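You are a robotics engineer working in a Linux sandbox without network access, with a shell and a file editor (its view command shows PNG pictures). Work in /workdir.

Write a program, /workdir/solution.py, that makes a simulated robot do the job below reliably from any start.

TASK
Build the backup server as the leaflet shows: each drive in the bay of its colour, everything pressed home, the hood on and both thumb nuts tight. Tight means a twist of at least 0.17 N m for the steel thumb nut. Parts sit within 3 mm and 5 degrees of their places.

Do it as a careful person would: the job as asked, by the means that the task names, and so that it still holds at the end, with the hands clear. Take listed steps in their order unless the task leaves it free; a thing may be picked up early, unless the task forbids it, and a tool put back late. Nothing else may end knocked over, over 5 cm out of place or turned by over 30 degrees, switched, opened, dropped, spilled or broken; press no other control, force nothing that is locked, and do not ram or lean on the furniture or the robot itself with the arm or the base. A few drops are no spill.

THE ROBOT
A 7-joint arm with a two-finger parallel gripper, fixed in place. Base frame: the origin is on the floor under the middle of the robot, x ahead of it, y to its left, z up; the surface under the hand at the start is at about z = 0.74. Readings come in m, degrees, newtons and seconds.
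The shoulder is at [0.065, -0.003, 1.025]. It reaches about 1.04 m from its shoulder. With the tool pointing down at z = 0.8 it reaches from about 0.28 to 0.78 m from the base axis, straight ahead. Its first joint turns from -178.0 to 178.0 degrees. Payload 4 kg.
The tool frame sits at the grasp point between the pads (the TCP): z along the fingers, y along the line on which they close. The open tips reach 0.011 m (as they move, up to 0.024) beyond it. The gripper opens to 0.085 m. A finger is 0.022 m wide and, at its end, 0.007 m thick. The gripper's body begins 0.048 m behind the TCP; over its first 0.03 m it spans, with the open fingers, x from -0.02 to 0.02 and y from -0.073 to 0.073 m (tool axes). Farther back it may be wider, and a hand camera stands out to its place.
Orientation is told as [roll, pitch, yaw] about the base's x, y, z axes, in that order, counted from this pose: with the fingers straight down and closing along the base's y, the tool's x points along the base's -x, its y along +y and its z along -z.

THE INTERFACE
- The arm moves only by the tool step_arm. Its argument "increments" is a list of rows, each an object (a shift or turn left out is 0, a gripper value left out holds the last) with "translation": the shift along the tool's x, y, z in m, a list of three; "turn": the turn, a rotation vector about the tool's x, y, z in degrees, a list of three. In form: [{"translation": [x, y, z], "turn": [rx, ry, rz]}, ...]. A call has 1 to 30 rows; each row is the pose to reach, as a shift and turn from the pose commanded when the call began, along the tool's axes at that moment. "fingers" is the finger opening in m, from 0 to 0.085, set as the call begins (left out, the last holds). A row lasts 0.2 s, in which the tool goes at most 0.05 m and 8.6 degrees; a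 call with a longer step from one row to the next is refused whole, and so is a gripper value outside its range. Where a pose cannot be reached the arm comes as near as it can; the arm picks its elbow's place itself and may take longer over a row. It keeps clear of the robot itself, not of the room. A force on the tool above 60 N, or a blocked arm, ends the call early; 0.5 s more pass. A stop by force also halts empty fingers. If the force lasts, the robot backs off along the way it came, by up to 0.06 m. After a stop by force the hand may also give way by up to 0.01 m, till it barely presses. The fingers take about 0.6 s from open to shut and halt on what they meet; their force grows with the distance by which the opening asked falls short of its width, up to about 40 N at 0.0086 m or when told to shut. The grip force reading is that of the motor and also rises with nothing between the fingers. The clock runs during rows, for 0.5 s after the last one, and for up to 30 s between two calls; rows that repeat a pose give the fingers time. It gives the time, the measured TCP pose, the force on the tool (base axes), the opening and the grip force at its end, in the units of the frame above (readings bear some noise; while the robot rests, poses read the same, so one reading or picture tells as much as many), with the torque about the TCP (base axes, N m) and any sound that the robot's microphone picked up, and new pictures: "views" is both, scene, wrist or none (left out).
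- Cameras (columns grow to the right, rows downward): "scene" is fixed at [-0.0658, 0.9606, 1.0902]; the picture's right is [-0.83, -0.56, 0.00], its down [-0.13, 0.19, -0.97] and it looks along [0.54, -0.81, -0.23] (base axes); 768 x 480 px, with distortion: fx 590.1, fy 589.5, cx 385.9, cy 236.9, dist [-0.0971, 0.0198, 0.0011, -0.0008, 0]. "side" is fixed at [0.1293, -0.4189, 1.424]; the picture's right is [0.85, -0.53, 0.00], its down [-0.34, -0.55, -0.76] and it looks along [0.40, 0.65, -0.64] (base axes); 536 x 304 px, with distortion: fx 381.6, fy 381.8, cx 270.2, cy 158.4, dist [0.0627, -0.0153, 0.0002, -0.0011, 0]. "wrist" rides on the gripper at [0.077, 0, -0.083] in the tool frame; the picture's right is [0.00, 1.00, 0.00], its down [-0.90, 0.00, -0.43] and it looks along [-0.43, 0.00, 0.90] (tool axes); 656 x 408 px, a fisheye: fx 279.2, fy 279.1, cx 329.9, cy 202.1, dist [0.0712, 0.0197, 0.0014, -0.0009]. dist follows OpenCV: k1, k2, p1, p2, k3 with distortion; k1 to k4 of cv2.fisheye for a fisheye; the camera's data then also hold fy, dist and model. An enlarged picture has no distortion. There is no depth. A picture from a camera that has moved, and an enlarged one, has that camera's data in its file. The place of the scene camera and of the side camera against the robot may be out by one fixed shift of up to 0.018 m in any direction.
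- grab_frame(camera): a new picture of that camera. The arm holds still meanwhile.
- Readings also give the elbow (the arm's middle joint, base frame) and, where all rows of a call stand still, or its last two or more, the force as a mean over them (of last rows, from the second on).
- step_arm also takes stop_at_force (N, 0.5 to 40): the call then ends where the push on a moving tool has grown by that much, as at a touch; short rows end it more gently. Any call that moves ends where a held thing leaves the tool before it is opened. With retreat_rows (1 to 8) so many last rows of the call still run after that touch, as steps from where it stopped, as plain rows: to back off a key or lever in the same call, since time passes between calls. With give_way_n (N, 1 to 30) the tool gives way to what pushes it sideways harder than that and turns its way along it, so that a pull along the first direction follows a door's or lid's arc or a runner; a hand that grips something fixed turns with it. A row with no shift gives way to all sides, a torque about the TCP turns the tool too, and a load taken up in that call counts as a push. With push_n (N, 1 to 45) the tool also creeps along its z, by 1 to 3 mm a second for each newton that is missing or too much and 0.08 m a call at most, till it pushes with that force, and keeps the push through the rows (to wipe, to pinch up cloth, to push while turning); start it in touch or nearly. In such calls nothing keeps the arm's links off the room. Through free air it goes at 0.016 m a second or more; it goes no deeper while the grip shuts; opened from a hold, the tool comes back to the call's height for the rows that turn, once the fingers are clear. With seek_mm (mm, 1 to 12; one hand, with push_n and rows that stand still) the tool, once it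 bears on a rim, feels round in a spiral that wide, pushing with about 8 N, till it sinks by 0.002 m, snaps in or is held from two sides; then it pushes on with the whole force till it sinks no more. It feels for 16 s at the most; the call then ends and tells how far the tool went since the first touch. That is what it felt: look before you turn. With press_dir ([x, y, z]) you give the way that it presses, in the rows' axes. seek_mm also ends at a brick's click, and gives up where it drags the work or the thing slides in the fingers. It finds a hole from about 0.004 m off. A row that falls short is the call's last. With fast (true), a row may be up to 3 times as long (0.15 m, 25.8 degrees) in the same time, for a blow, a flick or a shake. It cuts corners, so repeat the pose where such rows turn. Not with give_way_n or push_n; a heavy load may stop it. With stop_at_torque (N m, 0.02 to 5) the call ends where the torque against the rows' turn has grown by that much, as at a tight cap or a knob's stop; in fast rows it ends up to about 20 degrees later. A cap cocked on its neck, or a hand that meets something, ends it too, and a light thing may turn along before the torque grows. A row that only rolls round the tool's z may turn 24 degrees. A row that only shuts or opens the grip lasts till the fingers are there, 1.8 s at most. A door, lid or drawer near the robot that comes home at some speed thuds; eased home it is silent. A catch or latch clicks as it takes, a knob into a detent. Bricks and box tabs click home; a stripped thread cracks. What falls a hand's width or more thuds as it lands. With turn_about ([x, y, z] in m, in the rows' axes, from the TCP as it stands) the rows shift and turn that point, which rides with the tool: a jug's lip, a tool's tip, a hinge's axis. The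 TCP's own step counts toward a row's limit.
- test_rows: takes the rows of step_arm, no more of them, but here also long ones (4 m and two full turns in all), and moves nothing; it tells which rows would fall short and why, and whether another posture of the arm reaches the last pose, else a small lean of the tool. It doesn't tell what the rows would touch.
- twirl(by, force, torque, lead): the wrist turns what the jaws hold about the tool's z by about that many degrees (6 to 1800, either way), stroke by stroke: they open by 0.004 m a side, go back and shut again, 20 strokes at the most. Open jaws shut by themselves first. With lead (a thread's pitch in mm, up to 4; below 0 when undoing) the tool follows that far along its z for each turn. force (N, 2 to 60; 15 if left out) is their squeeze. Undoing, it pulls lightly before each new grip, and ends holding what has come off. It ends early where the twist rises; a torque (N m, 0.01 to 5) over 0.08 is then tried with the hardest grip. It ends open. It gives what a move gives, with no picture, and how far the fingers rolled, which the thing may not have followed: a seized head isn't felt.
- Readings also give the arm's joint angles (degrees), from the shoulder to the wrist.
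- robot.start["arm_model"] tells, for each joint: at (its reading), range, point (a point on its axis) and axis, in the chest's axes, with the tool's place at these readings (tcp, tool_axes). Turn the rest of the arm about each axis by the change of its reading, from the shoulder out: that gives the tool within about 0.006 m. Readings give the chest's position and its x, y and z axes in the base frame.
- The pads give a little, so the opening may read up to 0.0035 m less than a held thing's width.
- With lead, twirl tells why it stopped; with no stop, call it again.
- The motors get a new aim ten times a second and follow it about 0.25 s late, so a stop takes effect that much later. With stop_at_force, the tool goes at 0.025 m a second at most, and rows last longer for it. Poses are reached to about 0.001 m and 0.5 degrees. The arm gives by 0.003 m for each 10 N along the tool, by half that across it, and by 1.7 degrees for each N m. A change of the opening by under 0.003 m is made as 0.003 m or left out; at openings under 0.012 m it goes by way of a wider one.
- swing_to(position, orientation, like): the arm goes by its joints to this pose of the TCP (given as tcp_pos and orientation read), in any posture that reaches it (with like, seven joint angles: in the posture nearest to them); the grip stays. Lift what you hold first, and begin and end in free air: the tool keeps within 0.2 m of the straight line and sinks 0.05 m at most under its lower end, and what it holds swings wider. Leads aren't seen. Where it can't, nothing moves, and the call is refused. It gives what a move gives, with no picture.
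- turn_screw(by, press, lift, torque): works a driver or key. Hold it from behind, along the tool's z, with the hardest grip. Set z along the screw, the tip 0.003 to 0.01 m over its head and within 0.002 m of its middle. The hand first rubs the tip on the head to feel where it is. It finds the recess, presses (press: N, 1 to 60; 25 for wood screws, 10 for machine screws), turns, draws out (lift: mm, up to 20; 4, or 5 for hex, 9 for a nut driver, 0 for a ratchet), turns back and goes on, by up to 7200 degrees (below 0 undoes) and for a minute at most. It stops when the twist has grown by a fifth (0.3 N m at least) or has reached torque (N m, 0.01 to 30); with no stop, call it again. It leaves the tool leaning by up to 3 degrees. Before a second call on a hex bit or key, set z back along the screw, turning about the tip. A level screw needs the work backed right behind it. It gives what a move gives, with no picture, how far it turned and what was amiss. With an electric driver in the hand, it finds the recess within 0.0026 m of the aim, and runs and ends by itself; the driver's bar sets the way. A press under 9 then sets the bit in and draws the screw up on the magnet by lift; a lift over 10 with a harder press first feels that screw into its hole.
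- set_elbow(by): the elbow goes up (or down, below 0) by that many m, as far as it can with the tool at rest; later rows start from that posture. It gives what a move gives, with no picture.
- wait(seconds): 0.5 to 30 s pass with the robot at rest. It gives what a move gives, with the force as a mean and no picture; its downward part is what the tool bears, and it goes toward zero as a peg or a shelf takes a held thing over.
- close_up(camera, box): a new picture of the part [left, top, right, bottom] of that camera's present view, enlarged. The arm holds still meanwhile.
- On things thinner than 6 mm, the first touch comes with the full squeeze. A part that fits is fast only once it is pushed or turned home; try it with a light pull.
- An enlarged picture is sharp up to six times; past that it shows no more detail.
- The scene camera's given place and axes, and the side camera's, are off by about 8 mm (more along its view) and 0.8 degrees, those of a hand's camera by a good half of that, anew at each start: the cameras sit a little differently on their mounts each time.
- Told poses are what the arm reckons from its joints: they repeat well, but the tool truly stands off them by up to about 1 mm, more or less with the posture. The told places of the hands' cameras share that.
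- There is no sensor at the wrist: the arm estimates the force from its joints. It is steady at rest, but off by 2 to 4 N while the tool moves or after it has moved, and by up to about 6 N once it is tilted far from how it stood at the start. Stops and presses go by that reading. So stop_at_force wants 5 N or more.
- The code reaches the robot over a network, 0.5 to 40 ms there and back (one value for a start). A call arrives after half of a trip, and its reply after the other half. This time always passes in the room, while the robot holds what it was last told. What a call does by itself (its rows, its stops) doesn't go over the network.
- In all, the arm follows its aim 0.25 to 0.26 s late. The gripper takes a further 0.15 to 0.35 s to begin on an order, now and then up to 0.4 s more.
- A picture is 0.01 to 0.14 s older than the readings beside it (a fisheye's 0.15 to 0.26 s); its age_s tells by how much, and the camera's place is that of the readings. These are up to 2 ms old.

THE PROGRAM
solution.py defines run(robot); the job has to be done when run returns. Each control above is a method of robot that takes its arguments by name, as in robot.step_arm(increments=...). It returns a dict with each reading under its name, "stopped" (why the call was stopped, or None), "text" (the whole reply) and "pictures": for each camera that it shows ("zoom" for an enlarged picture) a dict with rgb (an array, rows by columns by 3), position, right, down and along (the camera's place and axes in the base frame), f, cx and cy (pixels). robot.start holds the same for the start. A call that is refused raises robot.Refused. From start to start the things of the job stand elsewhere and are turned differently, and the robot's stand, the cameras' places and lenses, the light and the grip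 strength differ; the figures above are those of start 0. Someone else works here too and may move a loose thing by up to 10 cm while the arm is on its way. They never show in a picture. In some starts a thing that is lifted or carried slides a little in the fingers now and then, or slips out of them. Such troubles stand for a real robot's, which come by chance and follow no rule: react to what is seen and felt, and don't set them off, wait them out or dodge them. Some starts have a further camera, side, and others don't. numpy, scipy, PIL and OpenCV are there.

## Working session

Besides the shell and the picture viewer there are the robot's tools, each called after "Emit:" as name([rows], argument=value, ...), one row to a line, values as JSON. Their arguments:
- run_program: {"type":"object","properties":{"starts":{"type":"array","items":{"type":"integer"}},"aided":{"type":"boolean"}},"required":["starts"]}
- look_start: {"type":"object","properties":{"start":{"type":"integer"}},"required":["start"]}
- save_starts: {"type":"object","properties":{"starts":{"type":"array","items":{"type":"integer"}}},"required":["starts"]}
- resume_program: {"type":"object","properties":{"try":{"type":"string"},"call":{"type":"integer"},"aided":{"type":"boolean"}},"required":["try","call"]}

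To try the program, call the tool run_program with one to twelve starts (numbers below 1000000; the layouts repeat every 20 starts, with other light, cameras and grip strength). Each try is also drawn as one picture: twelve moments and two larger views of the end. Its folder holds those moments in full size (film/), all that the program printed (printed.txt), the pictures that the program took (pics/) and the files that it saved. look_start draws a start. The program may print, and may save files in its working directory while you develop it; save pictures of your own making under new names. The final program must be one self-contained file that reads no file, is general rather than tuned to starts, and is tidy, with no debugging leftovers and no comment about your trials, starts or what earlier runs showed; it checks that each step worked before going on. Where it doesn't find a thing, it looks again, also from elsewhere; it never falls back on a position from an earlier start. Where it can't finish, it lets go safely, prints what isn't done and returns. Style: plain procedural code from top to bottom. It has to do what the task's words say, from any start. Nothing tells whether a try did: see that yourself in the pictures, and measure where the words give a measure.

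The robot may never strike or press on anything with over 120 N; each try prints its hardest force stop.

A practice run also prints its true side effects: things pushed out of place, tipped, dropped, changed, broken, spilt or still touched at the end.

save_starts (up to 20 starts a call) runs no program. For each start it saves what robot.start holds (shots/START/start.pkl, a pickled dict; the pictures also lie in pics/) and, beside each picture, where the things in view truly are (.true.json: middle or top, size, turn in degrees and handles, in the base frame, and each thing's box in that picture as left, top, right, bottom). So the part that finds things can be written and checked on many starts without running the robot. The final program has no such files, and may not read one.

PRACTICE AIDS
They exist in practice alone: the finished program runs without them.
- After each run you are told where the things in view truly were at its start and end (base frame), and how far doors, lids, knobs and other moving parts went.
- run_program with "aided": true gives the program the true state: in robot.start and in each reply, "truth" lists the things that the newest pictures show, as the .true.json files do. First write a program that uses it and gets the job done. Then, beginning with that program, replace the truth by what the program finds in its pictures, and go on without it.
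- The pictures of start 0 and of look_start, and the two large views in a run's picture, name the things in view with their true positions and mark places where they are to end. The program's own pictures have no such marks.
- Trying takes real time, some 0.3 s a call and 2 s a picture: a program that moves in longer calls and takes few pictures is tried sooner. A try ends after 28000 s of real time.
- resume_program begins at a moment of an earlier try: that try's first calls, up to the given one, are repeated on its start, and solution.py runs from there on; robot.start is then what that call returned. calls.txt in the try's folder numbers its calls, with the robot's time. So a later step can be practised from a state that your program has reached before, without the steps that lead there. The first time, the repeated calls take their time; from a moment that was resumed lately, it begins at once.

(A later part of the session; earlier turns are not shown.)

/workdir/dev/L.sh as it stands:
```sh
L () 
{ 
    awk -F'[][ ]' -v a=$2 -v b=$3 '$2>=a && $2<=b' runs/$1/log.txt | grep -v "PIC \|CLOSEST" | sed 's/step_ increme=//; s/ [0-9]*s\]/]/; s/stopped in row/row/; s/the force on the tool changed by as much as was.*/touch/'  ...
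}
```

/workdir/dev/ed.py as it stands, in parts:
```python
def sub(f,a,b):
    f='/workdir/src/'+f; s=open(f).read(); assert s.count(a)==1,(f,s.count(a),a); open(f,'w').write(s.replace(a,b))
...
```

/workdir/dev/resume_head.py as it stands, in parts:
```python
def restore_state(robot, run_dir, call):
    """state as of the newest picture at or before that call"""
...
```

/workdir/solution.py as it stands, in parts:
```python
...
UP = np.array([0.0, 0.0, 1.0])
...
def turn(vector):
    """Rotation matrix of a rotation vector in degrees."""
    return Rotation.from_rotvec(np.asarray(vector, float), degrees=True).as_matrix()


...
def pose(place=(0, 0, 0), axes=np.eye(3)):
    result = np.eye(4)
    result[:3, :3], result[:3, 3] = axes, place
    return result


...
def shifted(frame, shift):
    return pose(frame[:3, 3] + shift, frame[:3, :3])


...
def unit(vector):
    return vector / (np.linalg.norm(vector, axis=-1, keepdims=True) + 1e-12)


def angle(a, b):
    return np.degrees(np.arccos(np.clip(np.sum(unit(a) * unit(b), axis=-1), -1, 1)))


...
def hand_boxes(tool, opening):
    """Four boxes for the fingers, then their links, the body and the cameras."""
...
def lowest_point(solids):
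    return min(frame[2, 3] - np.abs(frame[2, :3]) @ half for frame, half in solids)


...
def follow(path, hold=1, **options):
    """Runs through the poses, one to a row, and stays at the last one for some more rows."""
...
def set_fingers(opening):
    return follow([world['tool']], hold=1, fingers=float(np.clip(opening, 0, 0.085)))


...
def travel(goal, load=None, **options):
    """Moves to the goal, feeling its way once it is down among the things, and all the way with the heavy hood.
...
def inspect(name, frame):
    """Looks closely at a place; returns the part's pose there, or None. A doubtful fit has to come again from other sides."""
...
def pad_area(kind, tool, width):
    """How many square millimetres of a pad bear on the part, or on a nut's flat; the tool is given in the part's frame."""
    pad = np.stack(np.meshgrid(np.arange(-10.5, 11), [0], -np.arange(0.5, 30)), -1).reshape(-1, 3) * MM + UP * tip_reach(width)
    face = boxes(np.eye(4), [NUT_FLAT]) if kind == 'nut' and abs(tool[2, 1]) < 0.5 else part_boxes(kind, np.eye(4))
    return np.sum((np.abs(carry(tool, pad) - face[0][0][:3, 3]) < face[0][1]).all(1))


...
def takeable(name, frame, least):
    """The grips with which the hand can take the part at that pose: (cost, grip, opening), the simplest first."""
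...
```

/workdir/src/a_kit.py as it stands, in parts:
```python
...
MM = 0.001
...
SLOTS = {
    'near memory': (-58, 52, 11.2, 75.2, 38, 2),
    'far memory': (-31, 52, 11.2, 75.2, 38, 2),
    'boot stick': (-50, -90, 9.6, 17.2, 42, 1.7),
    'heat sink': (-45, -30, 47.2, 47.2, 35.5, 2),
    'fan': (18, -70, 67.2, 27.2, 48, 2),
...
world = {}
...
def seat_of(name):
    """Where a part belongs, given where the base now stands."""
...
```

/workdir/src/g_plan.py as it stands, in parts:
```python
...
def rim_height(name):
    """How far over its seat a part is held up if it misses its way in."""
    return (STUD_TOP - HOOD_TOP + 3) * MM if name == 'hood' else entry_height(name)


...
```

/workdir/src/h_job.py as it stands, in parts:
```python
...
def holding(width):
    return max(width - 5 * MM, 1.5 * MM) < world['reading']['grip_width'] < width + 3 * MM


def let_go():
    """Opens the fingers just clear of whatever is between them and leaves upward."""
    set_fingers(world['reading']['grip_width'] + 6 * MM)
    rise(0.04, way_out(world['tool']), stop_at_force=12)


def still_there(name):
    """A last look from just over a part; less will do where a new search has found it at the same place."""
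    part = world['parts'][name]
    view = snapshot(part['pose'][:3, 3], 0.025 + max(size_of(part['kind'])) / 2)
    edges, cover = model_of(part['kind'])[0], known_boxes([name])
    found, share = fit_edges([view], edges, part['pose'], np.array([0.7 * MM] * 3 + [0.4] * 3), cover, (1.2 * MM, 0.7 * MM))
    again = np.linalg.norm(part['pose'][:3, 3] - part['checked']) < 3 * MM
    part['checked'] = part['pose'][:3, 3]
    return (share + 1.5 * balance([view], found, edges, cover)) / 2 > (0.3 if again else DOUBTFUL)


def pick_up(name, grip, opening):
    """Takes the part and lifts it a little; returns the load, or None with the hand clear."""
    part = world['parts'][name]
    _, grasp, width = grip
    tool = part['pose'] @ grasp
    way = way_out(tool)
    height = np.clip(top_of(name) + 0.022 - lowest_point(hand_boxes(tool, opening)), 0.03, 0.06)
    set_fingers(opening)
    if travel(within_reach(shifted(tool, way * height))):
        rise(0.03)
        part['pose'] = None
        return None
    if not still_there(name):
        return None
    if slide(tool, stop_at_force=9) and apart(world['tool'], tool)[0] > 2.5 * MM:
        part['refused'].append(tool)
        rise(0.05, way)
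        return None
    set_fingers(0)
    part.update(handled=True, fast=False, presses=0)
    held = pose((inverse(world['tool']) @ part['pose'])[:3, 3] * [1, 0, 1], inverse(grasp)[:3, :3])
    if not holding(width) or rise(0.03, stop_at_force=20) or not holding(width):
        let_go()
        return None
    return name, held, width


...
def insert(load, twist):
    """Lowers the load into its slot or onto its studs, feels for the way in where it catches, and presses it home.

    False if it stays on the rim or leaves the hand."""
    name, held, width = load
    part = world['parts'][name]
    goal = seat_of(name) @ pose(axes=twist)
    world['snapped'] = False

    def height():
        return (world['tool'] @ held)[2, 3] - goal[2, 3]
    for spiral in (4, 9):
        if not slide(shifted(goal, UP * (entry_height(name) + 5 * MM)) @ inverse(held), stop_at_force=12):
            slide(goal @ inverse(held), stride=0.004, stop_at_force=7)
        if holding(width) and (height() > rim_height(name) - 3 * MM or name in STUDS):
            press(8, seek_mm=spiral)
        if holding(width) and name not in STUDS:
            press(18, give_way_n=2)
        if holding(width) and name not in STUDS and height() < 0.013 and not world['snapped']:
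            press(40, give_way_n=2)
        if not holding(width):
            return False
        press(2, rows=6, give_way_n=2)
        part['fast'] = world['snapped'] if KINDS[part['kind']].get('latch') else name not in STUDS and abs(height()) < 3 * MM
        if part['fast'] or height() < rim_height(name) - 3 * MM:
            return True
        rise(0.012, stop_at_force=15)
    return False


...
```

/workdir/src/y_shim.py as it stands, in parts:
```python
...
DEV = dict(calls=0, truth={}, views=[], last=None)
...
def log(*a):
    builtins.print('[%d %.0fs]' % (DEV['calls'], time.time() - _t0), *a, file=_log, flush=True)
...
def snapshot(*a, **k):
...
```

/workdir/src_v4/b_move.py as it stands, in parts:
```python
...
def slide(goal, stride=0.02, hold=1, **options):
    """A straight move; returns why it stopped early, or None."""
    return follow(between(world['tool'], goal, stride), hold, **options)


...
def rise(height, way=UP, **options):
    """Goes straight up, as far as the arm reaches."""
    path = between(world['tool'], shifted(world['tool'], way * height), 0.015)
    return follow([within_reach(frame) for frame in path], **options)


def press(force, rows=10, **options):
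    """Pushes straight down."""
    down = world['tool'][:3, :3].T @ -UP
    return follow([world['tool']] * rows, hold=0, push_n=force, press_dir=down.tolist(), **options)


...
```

```bash
cd /workdir && . dev/L.sh; L 032_start15 296 362 170 | grep -v "fingers=0.085"; python dev/sum.py runs/032_start15 runs/032_start21 runs/032_start19 runs/032_start2 | cut -c1-330
```

```text
[296]    4 stop_at=20.0 t708 [500.1 -70.5 838.4] [0.2, 0.0, 179.5] F [-0.4, -0.8, -1.3] w20.1 J [-4, 33, 7, 104, -5, 43, 13]  
[296] PICK_UP fan ok 
[297]    10 t711 [629.7  58.6 971.1] [0.0, -0.1, 179.5] F [-1.0, -1.6, 1.1] w20.1 J [9, 39, 6, 64, -4, 77, -4]  
[298]    4 stop_at=12.0 t715 [628.9  59.2 869.8] [-0.3, -0.2, 179.9] F [-0.1, -0.2, 2.0] w20.1 J [8, 44, 5, 74, -4, 62, -3]  
[299] FOLLOW_BASE [610.8 129.1 747.9] y-0.2 t[-0. -0.] ERR [ 0.8 -0.9 -0.1] dyaw -0.2 tilt 0/0 
[299] BRING_OVER_SEAT fan True ERR [ 0.3 -0.6 16.4] dyaw -0.1 tilt 0/1 
[300]    2 stop_at=12.0 t717 [629.1  59.6 868.3] [-0.1, 0.3, 179.9] F [-3.0, -1.2, 11.9] w20.1 J [8, 44, 5, 74, -4, 62, -3]  
[301]    9 stop_at=7.0 t718 [629.2  59.5 863.9] [-0.1, 0.2, -180.0] F [0.3, -0.8, 0.1] w20.1 J [8, 45, 5, 74, -4, 61, -3] row 4: touch
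[302]    10 push_n=8.0 seek_mm=4.0 t735 [628.3  58.9 858.7] [-0.3, 0.7, -178.9] F [0.6, -0.6, 11.5] w20.1 J [8, 44, 4, 76, -4, 60, -2]  ['the tool went since the first to
[303]    10 push_n=18.0 give_wa=2.0 t738 [628.5  58.7 858.5] [-0.6, 0.6, -178.9] F [-1.2, -1.8, 16.5] w20.1 J [8, 45, 4, 75, -4, 60, -2]  
[304]    6 push_n=2.0 give_wa=2.0 t739 [628.3  59.  858.5] [-0.3, 0.8, -178.9] F [2.8, -0.8, 2.2] w20.1 J [8, 44, 4, 76, -4, 59, -2]  
[305]    2 stop_at=15.0 t740 [626.2  59.4 863.7] [-0.2, 0.8, -179.4] F [2.5, -0.2, -10.8] w20.1 J [8, 44, 5, 76, -4, 60, -2]  
[306]    2 stop_at=12.0 t742 [629.   59.3 863.7] [-0.3, -0.4, -179.1] F [-1.0, 2.0, -8.8] w20.1 J [8, 45, 4, 74, -4, 62, -2]  
[307]    8 stop_at=7.0 t743 [629.7  58.2 859.1] [-0.2, -0.5, -179.2] F [-1.5, -0.4, 1.1] w20.1 J [8, 45, 4, 74, -4, 62, -2] row 5: touch
[308]    10 push_n=8.0 seek_mm=9.0 t760 [626.9  57.6 854.9] [-0.5, 2.0, -179.6] F [-0.8, -0.8, 11.3] w20.1 J [8, 44, 4, 78, -4, 56, -2]  ['the tool went since the first t
[309]    10 push_n=18.0 give_wa=2.0 t763 [628.   58.1 854.7] [-0.2, 1.4, -179.3] F [-3.1, -1.3, 17.1] w20.1 J [8, 44, 4, 77, -4, 58, -2]  
[310]    6 push_n=2.0 give_wa=2.0 t764 [627.9  57.9 854.8] [-0.3, 1.4, -179.2] F [0.9, -1.1, 3.4] w20.1 J [8, 44, 4, 77, -4, 58, -2]  
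[311]    2 stop_at=15.0 t766 [625.3  58.5 860.3] [-0.2, 1.5, -180.0] F [1.2, 1.6, -10.8] w20.1 J [8, 43, 4, 77, -4, 58, -3]  
[311] INSERT fan FAILED fast False [-3.  -0.5 21.8] 
[312]    9 t767 [619.9  51.7 976.4] [-0.1, 1.1, -179.2] F [0.7, -2.3, 1.9] w0.0 J [7, 37, 4, 67, -3, 75, -2] row 4: the held thing left the tool; the commanded pose is  
[312] SET_DOWN fan FAILED 
[313]    2 fingers=0.006 t768 [620.   51.8 976.4] [-0.1, 1.1, -179.2] F [0.8, -2.2, 1.8] w6.1 J [7, 37, 4, 67, -3, 75, -2]  
[314]    4 stop_at=12.0 t771 [ 619.8   51.8 1016.5] [-0.1, 1.1, -179.2] F [0.0, -0.6, -0.3] w6.1 J [7, 36, 4, 62, -3, 81, -3]  
[317]    15 t779 [ 449.   149.2 1150. ] [-0.2, 0.3, -169.8] F [-1.2, -1.7, 0.9] w85.3 J [44, 15, 32, 72, -8, 95, -3]  
[318]    swing  t781 [ 449.8  150.5 1150. ] [0.2, 0.0, -169.7] F [-0.4, -1.8, 1.0] w85.3 J [21, 14, 0, 71, 0, 95, -11]  
[320] FOLLOW_BASE None  
[324] FOLLOW_BASE None  
[324] CHECK_SEAT fan False  
[328] RECOGNISE fan 0.83 [627.8  20.2 816.8] y0.3 t[ 0.1 -0.7] ERR [ 1.8  1.2 -2.2] dyaw -0.7 tilt 1/3 
[328] PLAN fan ('cost 0.1', '[627.5  20.1 847.1] y-179.7 t[ 0.1 -0.7]', 'w 20 open 34', 'twist 0', 'None') 1s
[329]    2 fingers=0.034 t805 [624.   -0.1 978.7] [-14.4, -10.4, -138.2] F [0.8, -0.6, 2.7] w33.7 J [-4, 54, -5, 35, 0, 108, 40]  
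[330]    10 t808 [627.5  20.3 972.2] [-0.2, 0.7, -179.6] F [-0.1, -1.6, 0.9] w33.7 J [4, 38, 4, 66, -2, 76, 0]  
[331]    3 stop_at=12.0 t811 [627.5  19.1 892.1] [-0.2, 0.6, -179.6] F [0.7, -0.6, 3.4] w33.7 J [3, 42, 3, 74, -3, 64, 1]  
[332] STILL_THERE fan False ERR [ 1.8  1.2 -2.2] dyaw -0.7 tilt 1/3 
[332] PICK_UP fan FAILED 
[332] CHECK_SEAT fan False  
[333]    19 fingers=0.034 t816 [572.4  80.7 975.3] [-19.7, -0.6, 89.6] F [-1.8, -0.1, 1.4] w33.7 J [30, 20, 26, 100, -11, 42, -91]  
[336] RECOGNISE fan 0.89 [626.8  19.5 818.4] y1.1 t[-0.9  0. ] ERR [ 0.8  0.5 -0.6] dyaw 0.1 tilt 1/3 
[336] PLAN fan ('cost 0.1', '[626.8  20.  848.7] y-178.9 t[-0.9  0. ]', 'w 20 open 34', 'twist 0', 'None') 1s
[337]    2 fingers=0.034 t824 [596.4 102.5 971.3] [20.0, 2.4, 150.7] F [-0.7, -0.5, 1.9] w34.0 J [25, 46, 15, 55, 6, 92, -44]  
[338]    9 t827 [626.3  20.4 964.6] [0.9, 0.0, -179.0] F [0.5, -1.0, 2.3] w34.0 J [4, 39, 2, 66, -1, 75, -1]  
[339]    3 stop_at=12.0 t830 [627.   21.5 893.3] [1.0, 0.0, -179.1] F [-1.1, 0.3, 2.7] w34.0 J [4, 42, 2, 73, -1, 65, -1]  
[340] STILL_THERE fan True ERR [ 0.8  0.5 -0.6] dyaw 0.1 tilt 1/3 
[341]    4 stop_at=9.0 t833 [626.8  20.3 848.9] [1.0, 0.0, -179.1] F [0.1, -0.2, 3.4] w34.0 J [4, 45, 2, 76, -1, 59, -1]  
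[342]    2 fingers=0.0 t835 [626.9  19.9 849.3] [1.3, 0.0, -179.2] F [0.1, 0.5, 2.8] w20.4 J [4, 45, 2, 76, 0, 59, -1]  
[343]    4 stop_at=20.0 t836 [627.4  20.1 878.8] [1.2, -0.1, -178.6] F [1.0, -1.2, -12.8] w20.4 J [4, 43, 2, 74, 0, 63, -1]  
[343] PICK_UP fan ok 
[344]    6 t839 [ 628.3   57.2 1013.1] [-0.3, -0.4, 179.9] F [1.5, -0.6, -13.7] w20.4 J [6, 38, 2, 58, -1, 84, -5]  
[345]    5 stop_at=12.0 t846 [629.4  59.3 869.6] [-0.3, 0.1, 179.8] F [2.1, -1.2, -12.0] w20.4 J [6, 44, 2, 74, -2, 62, -5]  
[346] FOLLOW_BASE None  
[346] BRING_OVER_SEAT fan True ERR [ 0.4  0.5 -0.3] dyaw -0.2 tilt 0/2 
[347]    2 stop_at=12.0 t847 [629.8  57.5 864.8] [-0.8, -0.2, 179.4] F [2.1, -3.5, -8.0] w20.4 J [6, 45, 1, 74, -2, 62, -4]  
[348]    8 stop_at=7.0 t850 [630.5  55.1 845.1] [-1.5, 0.0, 179.6] F [0.1, -4.0, -7.7] w20.1 J [5, 46, 1, 75, -3, 59, -4] row 8: touch
[349]    10 push_n=18.0 give_wa=2.0 t852 [630.5  54.9 844. ] [-1.5, 0.1, 179.6] F [-0.9, -2.2, 4.4] w20.1 J [5, 46, 1, 75, -3, 58, -4]  
[350]    10 push_n=40.0 give_wa=2.0 t855 [631.2  54.7 838.9] [-1.3, -0.1, 179.7] F [-2.6, -1.1, 27.2] w20.1 J [5, 47, 1, 75, -2, 58, -4]  
[351]    6 push_n=2.0 give_wa=2.0 t856 [628.8  55.  844.4] [-0.7, -1.7, 179.1] F [0.0, 0.5, -9.2] w20.1 J [6, 47, 2, 73, -2, 62, -4]  
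[351] INSERT fan True fast False [-0.8 -3.7  5.4] 
[352]    2 fingers=0.0261 t859 [628.8  54.9 842.8] [0.7, -1.4, 178.9] F [1.9, -1.2, 0.5] w25.5 J [7, 47, 2, 73, -1, 61, -6]  
[353]    4 stop_at=12.0 t861 [629.   54.1 882.4] [0.7, -1.4, 178.9] F [0.6, -1.8, 0.0] w25.5 J [7, 44, 2, 71, -1, 66, -6]  
[354]    11 fingers=0.0261 t864 [510.8  78.2 980.2] [5.9, 32.4, -178.8] F [1.5, -0.1, 2.1] w25.5 J [38, 8, 21, 122, 31, 24, -45]  
[357] FOLLOW_BASE [611.5 124.5 747.5] y-1.7 t[-0.1 -0. ] ERR [ 0.5 -0.4 -0.5] dyaw 0.3 tilt 0/0 
[357] CHECK_SEAT fan True h 0.8 ERR [-0.1 -0.7 -0.1] dyaw -0.9 tilt 2/2 
[358]    2 fingers=0.0 t870 [625.9  44.7 969.1] [-4.9, -5.7, 179.3] F [0.7, -2.1, 1.4] w0.0 J [3, 43, 2, 57, -7, 85, -1]  
[359]    5 t872 [627.2  54.1 936.9] [0.0, 0.0, 178.3] F [0.8, -0.5, 2.1] w0.0 J [8, 40, 4, 68, -3, 72, -5]  
[360]    3 stop_at=12.0 t875 [627.4  54.4 874.8] [0.0, 0.0, 178.3] F [1.5, -1.6, 1.7] w0.0 J [8, 44, 4, 74, -3, 63, -5]  
[361]    16 stop_at=40.0 t879 [627.5  55.3 861.9] [-0.2, 0.0, 178.3] F [-8.6, -0.6, 27.0] w0.0 J [7, 45, 4, 74, -3, 61, -5]  
[362]    4 t880 [627.8  53.8 877.4] [0.0, 0.1, 178.3] F [0.9, 0.9, 1.1] w0.0 J [7, 44, 4, 74, -3, 63, -5]  
[362] PRESS_ON_TOP fan True 
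## runs/032_start15
  far memo: DROP@48 src R1./2 P4 I* h-0.7
  near mem: DROP@107 seat R1./1 P68via R1./0 P4 I* h-0.7
  boot sti: DROP@169 src R.99/1 P9 I* h0.3
  heat sin: DROP@231 src R.99/1 P40 I* h0.1
  fan: DROP@277 src R1./1 P20 !ins@311 SLIP@312 !set_d@312 R.83/3(1/3) P20 !still !pick@332 R.89/1(1/3) P20 I h0.8 press* h-0.7
  filter: DROP@380 seat R.95/1(0/1) P6 I h-0.3 press* h-0.9
  blue dri: DROP@447 seat h1.2 press* h-0.1
  green dr: DROP@483 seat R.51/65 S R.51/91 R.63/28 R.56/60 R.44/95 S R.46/77 R.10/127 R.66/30 R.51/3(70/0) S R.10/60 R.81/95 noplan noplan S R.57/97 R.10/87 S R.57/84 R.52/94 R.10/74 FAILED@660
  orange d: DROP@699 seat R1./1 P15 I* h-0.6
  red driv: R1./1 P15 I h0.7 press* h-0.5
## runs/032_start21
  far memo: DROP@48 seat R.80/6(73/90) P68via !still !pick@62 R.78/2(90/90) noplan P68via R.92/3(85/90) P68via !pick@96 R.83/2(91/90) P30via !pick@108 S R.43/365 R.93/1(90/90) P30via FORCE@142 !pick@144 S R.50/362 R.88/1(84/90) noplan noplan S S R.41/361 R.38/362 R.93/1(90/90) P68via SLIP@238 !set_d@238 FAILED@240
  near mem: DROP@256 src R.80/3(13/24) P68via R.83/3(0/24) P68via R.72/1(78/72) noplan noplan S R.88/1(72/72) noplan noplan S R.94/1(70/72) noplan noplan S R.81/14 P4 !still !pick@394 R.75/16 P4 !pick@406 S R.49/373 R.45/376 FAILED@434
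  boot sti: DROP@448 seat R.92/1 P9 I* h-0.2
  heat sin: DROP@493 seat R.59/30 R.65/5(1/0) R.59/13 S R.51/206 R.56/101 R.51/102 R.40/558 R.32/522 R.63/6 R.67/8 R.65/14 S R.63/93 R.57/99 R.58/104 R.40/207 R.47/206 R.29/555 R.64/8 R.59/8 R.67/31 S R.35/194 R.57/99 R.56/104 R.50/103 R.54/207 R.35/555 FAILED@671
  fan: DROP@685 seat R.94/1(76/75) P60 FORCE@712 I R.84/1(89/90) P60via FORCE@733 R.98/1(91/90) P60 FORCE@751 I* h-0.1
  filter: DROP@774 src R1./1(0/1) P6 SLIP@794 !bring@794 R.79/120 P6via !still !pick@808 R.60/158 R.79/189 noplan P60via !still !pick@820 S R.10/427 R.75/419 noplan noplan S S R.10/466 R.71/419 R.65/416 R.73/414 P75via !pick@918 S R.10/495 R.74/417 P75via !pick@957 S FAILED@980
  blue dri: DROP@994 seat R.99/0 P70 I* h0.4
  green dr: DROP@1041 seat R.77/5(10/6) P70 !still !pick@1058 R.79/1(7/6) P70 I* h-0.7
  yellow d: DROP@1100 seat R.87/2(6/6) P15 I* h-0.0
  orange d: R1./0 P15 SLIP@1146 !bring@1146 R1./1 P15 I* h-0.9
  red driv: DROP@1191 seat R.10/83 S R.99/0(90/90) P70via FORCE@1234 FORCE@1235 FORCE@1236 R.84/3(14/16) P15 FORCE@1254 I* h-0.7
## runs/032_start19
  far memo: DROP@48 seat R.88/129 P4 !pick@66 R.67/148 R.58/126 R.61/147 S R1./1(0/180) P68 I h-0.9[-0,1,-1|0/180] press h-0.6[0,0,-0|0/180] press* h-0.6[0,0,-1|0/180]
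  near mem: DROP@160 src R1./0 P4 I* h-0.5
  boot sti: DROP@206 src R1./1 P9 I* h0.4
  heat sin: DROP@250 src R1./1 P40 I* h0.3
  fan: DROP@297 src R1./1 P20 I* h-0.5
  filter: DROP@342 src R.83/0(10/11) P6 I* h-1.2
  blue dri: DROP@391 seat R.74/5(12/7) P15 I R.72/10 P15 I R.83/1(65/64) P15 I* h-0.7
  yellow d: DROP@512 seat R.57/841 R.51/831 S R.43/1009 R.34/1009 R.42/1002 R.62/836 R.70/805 R.59/804 S R.33/993 R.33/1008 R.50/830 S R.37/973 R.34/1015 R.38/980 R.68/836 R.62/806 R.46/837 FAILED@652
  red driv: DROP@690 src R1./1 P15 FORCE@714 I* h-0.1
## runs/032_start2
  far memo: DROP@50 src R1./1 P4 I* h-0.5
  near mem: DROP@98 src R1./1 P4 I* h-0.5
  boot sti: DROP@146 seat R.10/92 S R.74/0(90/90) P9 I* h-0.0
  heat sin: DROP@221 src R1./1 P40 I* h0.0
  fan: DROP@266 seat R.85/2(21/21) P20 I* h-1.0
  filter: DROP@317 src R1./1 P6 I* h-0.7
  orange d: DROP@438 src R1./1 P15 I* h-0.9
  hood: R.98/1 P16 I h0.4[-4,0,1|3/0] press* h-0.0
  near nut: DROP@540 src R.93/1 P23 I h6.3 T h0.2
  far nut: DROP@611 seat R.04/161 S R.45/419 R.49/428 R.34/284 R.91/257 P23via !still !pick@660 R.64/249 R.49/240 S R.47/472 R.50/429 R.21/631 R.70/261 R.56/241 R.53/243 R.54/249 S R.49/470 R.48/470 R.57/433 R.50/436 R.50/264 R.54/239 S FAILED@782
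```

```bash
cd /workdir && cp -r src src_v5 && cat dev/ed.py && cat > /tmp/e.py <<'E'
exec(open('/workdir/dev/ed.py').read())
sub('h_job','''def still_there(name):''','''def lifts_freely(name):
    """Lifts the load a little. One that pulls back by more than its weight sticks in its slot and is pressed home instead."""
    start = world['tool']
    rise(0.012, stop_at_force=15)
    if name not in SLOTS or world['reading']['contact_force'][2] > -8:
        return True
    slide(start, stop_at_force=20)
    for force in (18, 40, 2):
        press(force, give_way_n=2)
    return False


def still_there(name):''')
sub('h_job','''    if not holding(width) or rise(0.03, stop_at_force=20) or not holding(width):
        let_go()''','''    at_seat = np.linalg.norm((part['pose'] - seat_of(name))[:2, 3]) < 0.012
    if not holding(width) or at_seat and not lifts_freely(name) or rise(0.03, stop_at_force=20) or not holding(width):
        let_go()''')
sub('h_job','''    for spiral in (4, 9):
''','''    for spiral in (0, 4, 9) if part['kind'] in ('fan', 'filter') else (4, 9):
''')
sub('h_job','''        if holding(width) and (height() > rim_height''','''        if spiral and holding(width) and (height() > rim_height''')
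sub('h_job','''        if part['fast'] or height() < rim_height(name) - 3 * MM:
            return True
        rise(0.012, stop_at_force=15)
''','''        if part['fast'] or height() < rim_height(name) - 3 * MM or not lifts_freely(name):
            return True
''')
E
python /tmp/e.py; diff src/h_job.py src_v5/h_job.py | head -50
grep -n "RECOGNISE heat" runs/032_start3/log.txt | head -8 | cut -c1-150; grep -n "RECOGNISE heat" runs/032_start4/log.txt | head -8 | cut -c1-150;  grep -n "RECOGNISE heat" runs/032_start21/log.txt | head -4 | cut -c1-150
```

```text
def sub(f,a,b):
    f='/workdir/src/'+f; s=open(f).read(); assert s.count(a)==1,(f,s.count(a),a); open(f,'w').write(s.replace(a,b))
def fn(f,name,new):
    """replace a whole top-level function"""
    import re
    f='/workdir/src/'+f; s=open(f).read()
    m=re.search(r'^def %s\(.*?(?=^\n\n|\Z)'%name,s,re.S|re.M); assert m,name
    open(f,'w').write(s[:m.start()]+new.strip('\n')+'\n'+s[m.end():])
252:[180 723s] RECOGNISE heat sink 0.97 [426.6 523.3 764.8] y-10.8 t[0. 0.] ERR [-0.4 -0.7  0.8] dyaw 0.2 tilt 0/0 
283:[200 780s] RECOGNISE heat sink 0.50 [479.6 315.2 806. ] y75.2 t[ -2.  100.8] ERR [ -8.4 -97.8  38. ] dyaw -86.8 tilt 101/90 (5s)
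313:[224 895s] RECOGNISE heat sink 0.54 [498.  409.8 771.6] y-20.2 t[ -5.9 -18.2] ERR [10.  -3.2  3.6] dyaw -2.2 tilt 19/90 (5s)
322:[230 914s] RECOGNISE heat sink 0.73 [493.9 410.9 764.8] y-18.5 t[0. 0.] ERR [ 5.9 -2.1 -3.2] dyaw -0.5 tilt 0/90 
339:[238 940s] RECOGNISE heat sink 0.65 [489.7 412.1 769.9] y-18.3 t[0.8 6.3] ERR [ 1.7 -0.9  1.9] dyaw -0.3 tilt 6/90 (4s)
348:[242 955s] RECOGNISE heat sink 0.52 [486.8 412.7 770.2] y-20.7 t[ 4.4 14.1] ERR [-1.2 -0.3  2.2] dyaw -2.7 tilt 15/90 (6s)
376:[266 1068s] RECOGNISE heat sink 0.76 [494.3 410.6 764.8] y-18.3 t[0. 0.] ERR [ 6.3 -2.4 -3.2] dyaw -0.3 tilt 0/90 
414:[294 1179s] RECOGNISE heat sink 0.66 [488.3 412.3 768.7] y-18.5 t[3.5 9.3] ERR [ 0.3 -0.7  0.7] dyaw -0.5 tilt 10/90 (4s)
246:[174 695s] RECOGNISE heat sink 1.00 [456.5 602.7 764.1] y-11.0 t[0. 0.] ERR [ 0.5 -0.3  0.1] dyaw 0.0 tilt 0/0 
277:[194 748s] RECOGNISE heat sink 0.64 [497.  270.4 810. ] y80.9 t[ -0.  -98.7] ERR [77.  52.4 42. ] dyaw -20.1 tilt 99/90 (5s)
286:[198 765s] RECOGNISE heat sink 0.65 [501.8 253.7 801.5] y88.0 t[  0.2 -99. ] ERR [81.8 35.7 33.5] dyaw -13.0 tilt 99/90 (5s)
297:[204 799s] RECOGNISE heat sink 0.65 [526.1 247.7 803.7] y87.1 t[-0.4 91.9] ERR [106.1  29.7  35.7] dyaw -13.9 tilt 92/90 (5s)
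325:[226 913s] RECOGNISE heat sink 0.60 [418.7 219.7 767.4] y-79.1 t[-9.6 -1.6] ERR [-1.3  1.7 -0.6] dyaw -0.1 tilt 10/90 (5s)
332:[230 928s] RECOGNISE heat sink 0.72 [419.  222.3 771.5] y-78.5 t[-0.5  0.6] ERR [-1.   4.3  3.5] dyaw 0.5 tilt 1/90 
370:[256 1058s] RECOGNISE heat sink 0.79 [517.7 249.3 794.1] y-178.9 t[0. 0.] ERR [ 6.7 -0.7 -3.9] dyaw 0.1 tilt 0/90 
391:[270 1103s] RECOGNISE heat sink 0.80 [515.7 249.6 801.2] y-179.1 t[-0.3 -0.2] ERR [ 4.7 -0.4  3.2] dyaw -0.1 tilt 0/90 
682:[483 1888s] RECOGNISE heat sink 0.93 [505.5 463.9 764. ] y26.2 t[0. 0.] ERR [-0.5 -0.1  0. ] dyaw 0.2 tilt 0/0 
713:[503 1936s] RECOGNISE heat sink 0.59 [550.2 199.9 806.9] y13.6 t[81.7 -2.9] ERR [-3.8 28.9  4.9] dyaw 9.6 tilt 82/0 (5s)
722:[507 1953s] RECOGNISE heat sink 0.65 [556.9 170.6 797.9] y3.6 t[0.1 0.8] ERR [ 2.9 -0.4 -4.1] dyaw -0.4 tilt 1/0 (4s)
731:[511 1968s] RECOGNISE heat sink 0.59 [548.  172.7 790.3] y3.9 t[-0.1  0.5] ERR [ -6.    1.7 -11.7] dyaw -0.1 tilt 0/0 (5s)Traceback (most recent call last):
  File "/tmp/e.py", line 2, in <module>
    sub('h_job','''def still_there(name):''','''def lifts_freely(name):
    ~~~^^^^^^^^^^^^^^^^^^^^^^^^^^^^^^^^^^^^^^^^^^^^^^^^^^^^^^^^^^^^^^^^
        """Lifts the load a little. One that pulls back by more than its weight sticks in its slot and is pressed home instead."""
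        ^^^^^^^^^^^^^^^^^^^^^^^^^^^^^^^^^^^^^^^^^^^^^^^^^^^^^^^^^^^^^^^^^^^^^^^^^^^^^^^^^^^^^^^^^^^^^^^^^^^^^^^^^^^^^^^^^^^^^^^^^^
    ...<9 lines>...
    
    
    def still_there(name):''')
    ^^^^^^^^^^^^^^^^^^^^^^^^^^
  File "<string>", line 2, in sub
FileNotFoundError: [Errno 2] No such file or directory: '/workdir/src/h_job'
```

```bash
cd /workdir && sed -i "s/sub('h_job'/sub('h_job.py'/" /tmp/e.py && python /tmp/e.py; diff src/h_job.py src_v5/h_job.py | wc -l; python dev/r1.py "032_start3:230:heat sink" "032_start3:266:heat sink" "032_start4:230:heat sink" "032_start4:256:heat sink" "032_start21:507:heat sink"  "032_start21:503:heat sink"
```

```text
32
032_start3:230:heat sink 0.73 [-64.9 181.7  16. ] yaw -18.5 tilt [0. 0.] err [ 5.9 -2.1 -3.2] tilt 0/90 yaw -108.0
032_start3:266:heat sink 0.76 [-64.5 181.4  16. ] yaw -18.4 tilt [0. 0.] err [ 6.3 -2.4 -3.2] tilt 0/90 yaw -108.0
032_start4:230:heat sink 0.72 [-141.4  -57.8   23.4] yaw -78.4 tilt [-0.5  0.6] err [-1.   4.3  3.5] tilt 1/90 yaw -169.0
032_start4:256:heat sink 0.79 [-42.4 -30.5  46. ] yaw -178.9 tilt [0. 0.] err [ 6.7 -0.7 -3.9] tilt 0/90 yaw 91.0
032_start21:507:heat sink 0.65 [-52.8  40.5  49.9] yaw 3.8 tilt [0.1 0.8] err [ 2.9 -0.4 -4.1] tilt 1/0 yaw -86.0
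032_start21:503:heat sink 0.59 [-59.7  69.7  58.9] yaw 13.7 tilt [81.7 -2.6] err [-3.8 28.9  4.9] tilt 82/0 yaw -86.0
```

View /workdir/v/s.png

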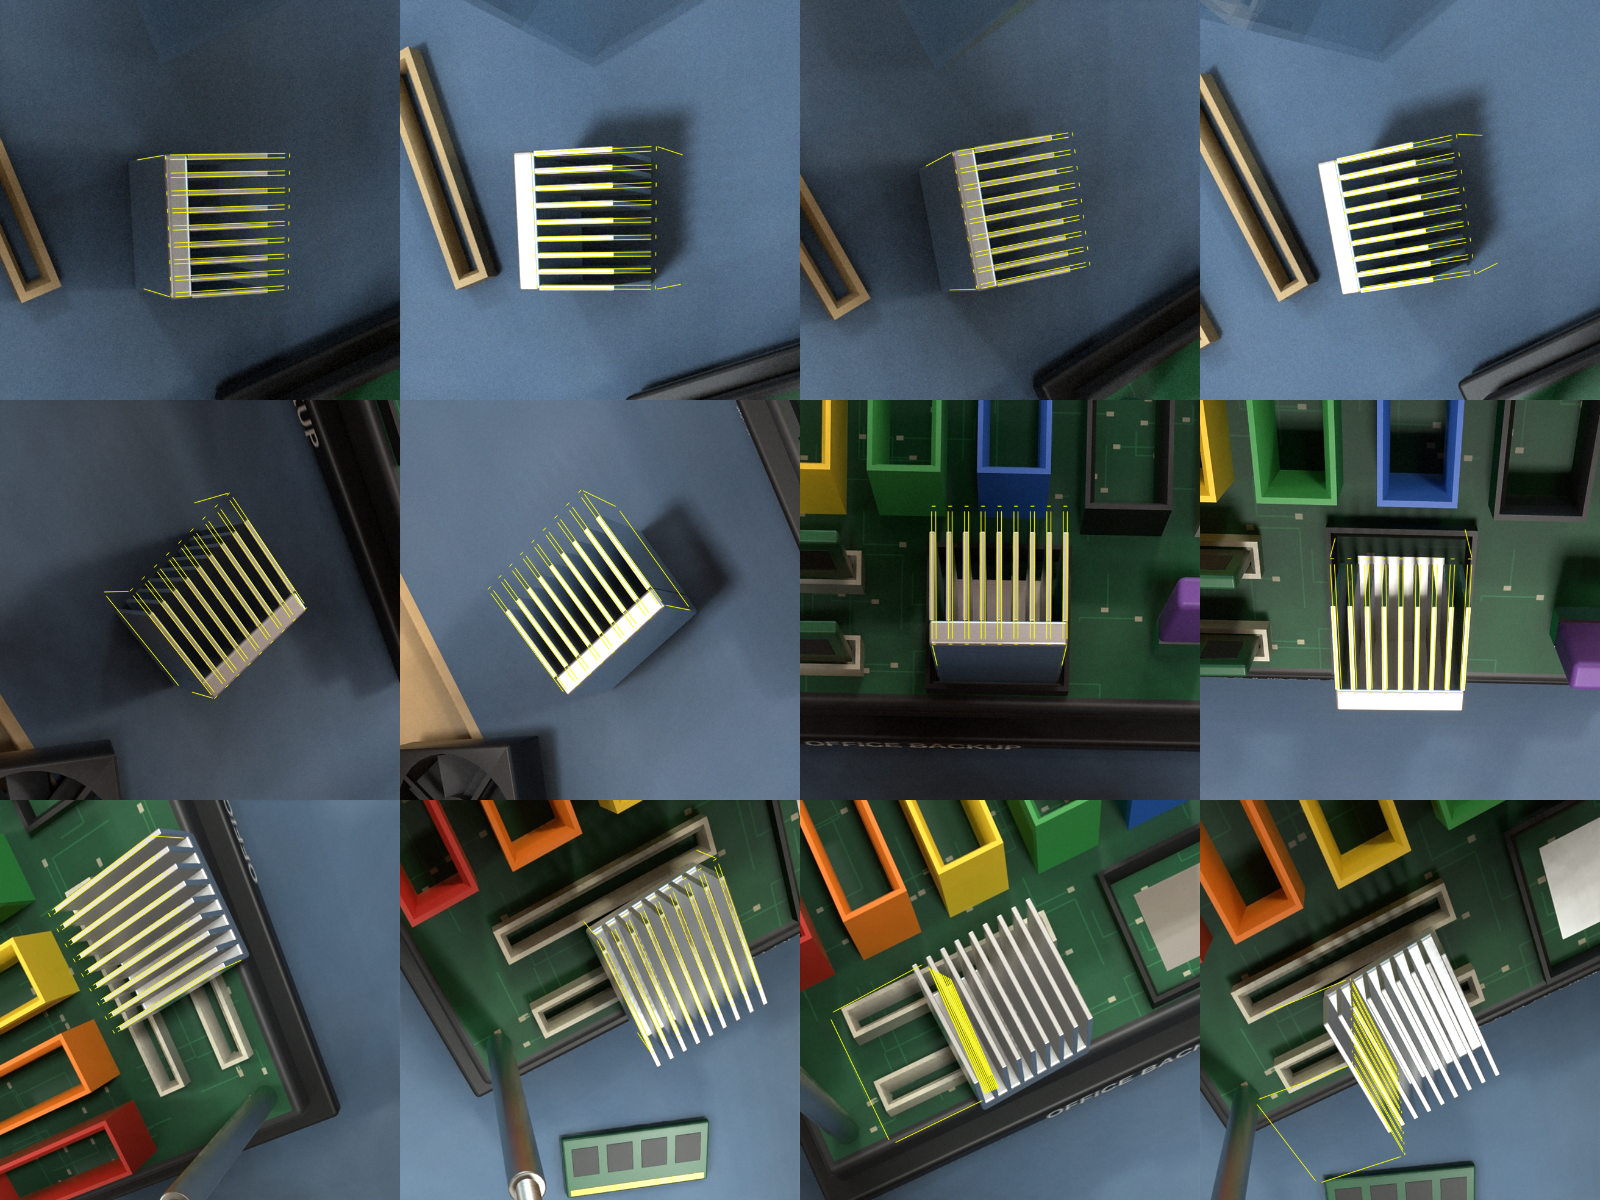

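```bash
cd /workdir && . dev/L.sh; L 032_start21 52 146 200 | grep -v "fingers=0.085\|swing\|TAKE_STOCK" | sed 's/ J \[[^]]*\]//' | cut -c1-190 | head -75
```

```text
[54] FOLLOW_BASE [609.4 130.  748. ] y-0.1 t[0.  0.1] ERR [-0.4 -0.1 -0. ] dyaw -0.1 tilt 0/0 
[54] CHECK_SEAT far memory False  
[58] RECOGNISE far memory 0.80 [570.5 173.7 792.5] y1.3 t[  1.9 -72.8] ERR [-4.5  0.7  4.5] dyaw -0.7 tilt 73/90 (4s)
[58] PLAN far memory ('cost 2.0', '[574.9 173.8 806.8] y-178.5 t[-0.3 17.1]', 'w 68 open 82', 'twist 0', '[449.5 170.5 750. ] y91.5 t[90.   2.3]') 3s
[59]    2 fingers=0.082 t148 [551.9 199.3 953.4] [-4.2, -6.0, -178.6] F [-0.1, -2.2, -0.5] w82.6  
[60]    4 t150 [574.6 173.1 951.8] [0.0, -17.0, -178.9] F [0.3, -2.6, -1.9] w82.6  
[61]    4 stop_at=12.0 t155 [574.7 174.2 836.9] [0.0, -17.1, -178.4] F [1.5, -0.6, 0.7] w82.6  
[62] STILL_THERE far memory False ERR [-4.5  0.7  4.5] dyaw -0.7 tilt 73/90 
[62] PICK_UP far memory FAILED 
[63]    14 fingers=0.082 t159 [458.2 172.8 963.9] [-2.2, 33.2, -179.3] F [-0.5, -1.1, 3.4] w82.6  
[65]    10 t162 [ 449.7  150.6 1149.4] [-0.1, 0.0, -169.8] F [0.5, -1.8, -1.0] w82.6  
[68] FOLLOW_BASE [609.4 129.8 748. ] y-0.2 t[-0.  0.] ERR [-0.6 -0.2  0. ] dyaw -0.2 tilt 0/0 
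[68] CHECK_SEAT far memory False  
[72] RECOGNISE far memory 0.78 [574.6 172.7 789.7] y1.5 t[  2.  -90.3] ERR [-0.4 -0.3  1.7] dyaw -0.5 tilt 90/90 
[72] PLAN far memory None 0s
[72] PLAN far memory ('cost 1.6', '[574.5 172.8 804.7] y-178.7 t[-0.3 -0.3]', 'w 68 open 82', 'twist 0', '[449.5 170.5 750. ] y91.3 t[90.  2.]') 4s
[73]    2 fingers=0.082 t181 [568.8 171.9 953.7] [-1.0, -6.3, 161.3] F [0.1, -1.6, -0.4] w82.6  
[74]    6 t183 [574.5 173.2 952.5] [0.4, 0.2, -178.8] F [0.7, -1.9, 0.5] w82.6  
[75]    4 stop_at=12.0 t188 [574.5 172.7 834.3] [0.4, 0.1, -178.9] F [-0.5, -1.7, 1.5] w82.6  
[76] STILL_THERE far memory True ERR [-0.4 -0.3  1.7] dyaw -0.5 tilt 90/90 
[77]    3 stop_at=9.0 t190 [574.5 172.9 804.6] [0.0, 0.5, -178.9] F [-0.5, -0.7, 1.8] w82.6  
[78]    2 fingers=0.0 t192 [574.5 172.9 805. ] [0.0, 0.5, -178.9] F [-0.3, -0.7, 1.6] w67.8  
[79]    4 stop_at=20.0 t194 [573.9 172.7 835.3] [0.0, 0.5, -178.9] F [-0.3, -1.9, -0.7] w67.8  
[79] PICK_UP far memory ok 
[80]    16 t198 [449.8 170.5 927.6] [-0.1, -0.1, -88.8] F [1.5, -1.2, -0.7] w67.8  
[81]    5 stop_at=12.0 t204 [450.1 171.  796.2] [-0.1, -0.1, -88.8] F [0.5, -1.3, -0.8] w67.8  
[82]    9 stop_at=6.0 t206 [450.3 171.1 767.2] [0.2, 0.2, -88.3] F [-1.0, -1.5, 0.9] w67.8 row 9: touch
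[82] SET_DOWN far memory True 
[83]    2 fingers=0.0738 t208 [450.3 171.1 767.2] [0.2, 0.2, -88.3] F [-1.0, -1.5, 0.3] w74.2  
[84]    4 stop_at=12.0 t210 [450.7 170.8 806.9] [0.2, 0.3, -88.4] F [0.7, -1.4, -0.4] w74.2  
[84] CHECK_SEAT far memory False  
[85]    16 fingers=0.0738 t214 [428.9 151.3 959.1] [7.6, -4.7, -27.7] F [-1.4, -0.6, -0.6] w74.2  
[88] RECOGNISE far memory 0.92 [449.3 171.5 752.5] y88.4 t[85.1  3.1] ERR [-0.7  0.5  2.5] dyaw -3.6 tilt 85/90 (3s)
[88] PLAN far memory ('cost 4.1', '[450.4 158.7 772. ] y-89.3 t[33.   4.3]', 'w 68 open 82', 'twist 180', '[434.8 350.  763. ] y-0.3 t[0. 0.]') 1s
[89]    2 fingers=0.082 t225 [465.7 162.5 960.5] [-2.9, -6.2, -177.4] F [0.5, -2.6, -0.2] w82.6  
[90]    18 t229 [452.4 158.  931.6] [-4.5, 32.8, -90.8] F [0.9, -2.2, 1.5] w82.6  
[91]    5 stop_at=12.0 t235 [451.9 159.4 801.5] [-4.3, 33.1, -90.6] F [0.1, -2.3, 2.2] w82.6  
[92] STILL_THERE far memory True ERR [-0.7  0.5  2.5] dyaw -3.6 tilt 85/90 
[93]    3 stop_at=9.0 t237 [450.5 158.3 771.9] [-4.3, 33.1, -90.6] F [0.8, -2.9, 2.6] w82.6  
[94]    2 fingers=0.0 t240 [453.2 156.9 775.5] [-3.7, 33.1, -90.4] F [1.5, -3.4, 6.5] w0.0  
[95]    2 fingers=0.006 t241 [453.  156.8 775.9] [-3.7, 33.1, -90.4] F [-0.7, -2.0, -0.5] w6.1  
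[96]    4 stop_at=12.0 t244 [452.9 158.5 812.7] [-4.1, 32.7, -90.6] F [-0.4, -2.7, -1.0] w6.1  
[96] PICK_UP far memory FAILED 
[96] CHECK_SEAT far memory False  
[97]    12 fingers=0.006 t247 [ 360.2   95.2 1008.3] [20.2, 16.9, -83.9] F [0.0, -1.7, 1.3] w6.1  
[100] RECOGNISE far memory 0.83 [421.5 184.9 748.4] y78.0 t[ 89.3 -16.2] ERR [-0.5  0.9 -1.6] dyaw -2.0 tilt 91/90 
[100] PLAN far memory ('cost 1.9', '[422.1 184.5 773.6] y169.7 t[1.1 1.6]', 'w 30 open 44', 'twist 0', '[449.5 170.5 750. ] y79.7 t[ 88.6 -16. ]') 2s
[101]    2 fingers=0.044 t256 [ 544.3  135.5 1015.5] [-19.8, 9.5, -90.8] F [1.1, -3.1, -0.5] w44.5  
[102]    20 t260 [421.5 183.8 939.1] [-0.8, -1.8, 169.7] F [0.3, -1.8, -0.7] w44.5  
[103]    5 stop_at=12.0 t267 [421.9 184.2 803.5] [-0.8, -1.8, 169.7] F [1.4, -1.7, 0.8] w44.5  
[104] STILL_THERE far memory True ERR [-0.5  0.9 -1.6] dyaw -2.0 tilt 91/90 
[105]    3 stop_at=9.0 t269 [422.5 184.7 773.4] [-0.8, -1.8, 169.7] F [0.2, -0.9, 1.0] w44.5  
[106]    2 fingers=0.0 t270 [423.1 185.  775.9] [-0.9, -1.6, 169.8] F [0.4, -2.0, 6.0] w0.0  
[107]    2 fingers=0.006 t272 [423.  185.  776.3] [-0.9, -1.6, 169.7] F [1.0, -2.0, 3.8] w6.1  
[108]    4 stop_at=12.0 t274 [422.4 184.4 813.7] [-0.9, -1.6, 169.7] F [-0.3, -2.5, -1.8] w6.1  
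[108] PICK_UP far memory FAILED 
[108] CHECK_SEAT far memory False  
[109]    18 fingers=0.006 t278 [ 430.9  521.3 1053.8] [-8.4, 28.8, 176.1] F [0.1, -2.4, 1.5] w6.1  
[130] RECOGNISE far memory 0.43 [733.4 617.1 743.9] y-58.4 t[69.6 33.8] ERR [248.4 267.1 -19.1] dyaw -58.4 tilt 77/0 (5s)
[133]    24 t350 [ 449.7  150.3 1150.3] [0.3, 0.1, -170.1] F [0.6, -2.0, 0.3] w85.1  
[136] RECOGNISE far memory 0.93 [425.8 199.5 749.6] y75.6 t[ 88.2 -16.8] ERR [-0.2  0.5 -0.4] dyaw -3.4 tilt 90/90 (3s)
[136] PLAN far memory ('cost 1.3', '[427.2 199.3 773.7] y169.2 t[0.5 3.6]', 'w 30 open 44', 'twist 0', '[449.6 195.5 750. ] y79.2 t[ 88.4 -16.8]') 1s
[137]    2 fingers=0.044 t362 [459.4 184.3 958.9] [-3.1, -6.0, -170.1] F [-0.7, -3.4, 0.6] w44.2  
[138]    5 t363 [427.9 198.9 957.6] [0.3, -3.5, 169.1] F [0.7, -2.2, -0.4] w44.2  
[139]    5 stop_at=12.0 t370 [426.  200.2 803. ] [0.1, -4.1, 169.2] F [0.4, -2.4, 2.4] w44.2  
[140] STILL_THERE far memory True ERR [-0.2  0.5 -0.4] dyaw -3.4 tilt 90/90 
[141]    3 stop_at=9.0 t372 [426.9 198.8 773.8] [0.4, -3.6, 169.1] F [0.5, -1.5, 1.6] w44.2  
[142]    2 fingers=0.0 t374 [427.7 199.5 774.5] [0.2, -3.6, 169.2] F [-0.6, -2.5, -2.0] w0.0 row 2: the force on the tool passed its limit at 60 N (the  
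[143]    2 fingers=0.006 t375 [427.8 199.5 774.6] [0.3, -3.6, 169.2] F [0.1, -2.7, -2.1] w6.1  
[144]    4 stop_at=12.0 t378 [428.  199.6 814.8] [0.3, -3.6, 169.2] F [1.0, -0.5, -0.6] w6.1  
[144] PICK_UP far memory FAILED 
[144] CHECK_SEAT far memory False  
[145]    18 fingers=0.006 t382 [ 537.1  504.3 1052.5] [-13.9, 15.4, -154.9] F [-0.6, -3.2, 0.6] w6.1  
```

```bash
cd /workdir && cat dev/resume_head.py && cat > dev/t23.py <<'E'
def _run(robot):
    restore_state(robot,'runs/032_start21',88)
    name='far memory'; part=world['parts'][name]
    def truth_pose():
        snapshot(part['pose'][:3,3],0.15)
        ts=[t for t in DEV['last'] if t['name']=='memory module']
        t=min(ts,key=lambda t:np.linalg.norm(part['pose'][:3,3]-t['centre'])); return t
    for width,lean,mode in ((68,45,'touch'),(68,30,'touch'),(68,0,'touch'),(30,0,'touch'),(68,45,'plain'),(68,45,'touch'),(68,52,'touch'),(68,38,'touch')):
        fr=inspect(name,part['pose'])
        if fr is None: log('LOST'); return
        face=np.abs(fr[2,:2]).argmax(); upper=fr[:3,face]*np.copysign(1,fr[2,face])
        fr=pose(fr[:3,3],turn(unit(np.cross(upper,UP))*angle(upper,UP))@fr[:3,:3]); fr[2,3]=world['board'][2,3]+0.002
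        part['pose']=fr
        opts=[o for o in takeable(name,fr,0.0005) if abs(o[1][2]*1e3-width)<1 and abs(angle((fr@o[1][1])[:3,2],-UP)-lean)<2]
        if not opts: log('NOOPT',width,lean); continue
        _,grip,opening=opts[0]; tool=fr@grip[1]
        log('TRY',width,lean,mode,'cost',grip[0],'low',lowest_point(hand_boxes(tool,grip[2])[:4])*1e3,'area',pad_area('memory',grip[1],grip[2]))
        set_fingers(opening); travel(shifted(tool,UP*0.03)); slide(tool,stop_at_force=9)
        if mode=='touch':
            set_fingers(grip[2]+0.005)
            press(4,rows=8)
        set_fingers(0); t0=world['tool']
        ok=holding(grip[2])
        rise(0.03,stop_at_force=20); ok=ok and holding(grip[2]); follow([world['tool']],hold=4)
        t=truth_pose(); log('RESULT',width,lean,mode,ok,t['centre'],t['tilt'])
        if ok: slide(shifted(t0,UP*0.001),stop_at_force=7)
        let_go()
E
cat src/[a-m]_*.py src/y_shim.py dev/resume_head.py dev/t23.py > solution.py
```

```text
def restore_state(robot, run_dir, call):
    """state as of the newest picture at or before that call"""
    d = pickle.load(open('/workdir/' + run_dir + '/views.pkl', 'rb'))
    cands = [(v['call'], v['state']) for v in d['views'] if v['call'] <= call] + [m for m in d['marks'].values() if m[0] <= call]
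    st = sorted(cands, key=lambda c: c[0])[-1][1]
    world.update(st); world['robot'] = robot
    DEV['calls'] = call
    reply = robot.grab_frame(camera='wrist'); world['lens'] = reply['pictures']['wrist']
    take_reading(robot.wait(seconds=0.5))
    for p in world['parts'].values():
        for k, v in dict(refused=[], misses=0).items(): p.setdefault(k, v)
```

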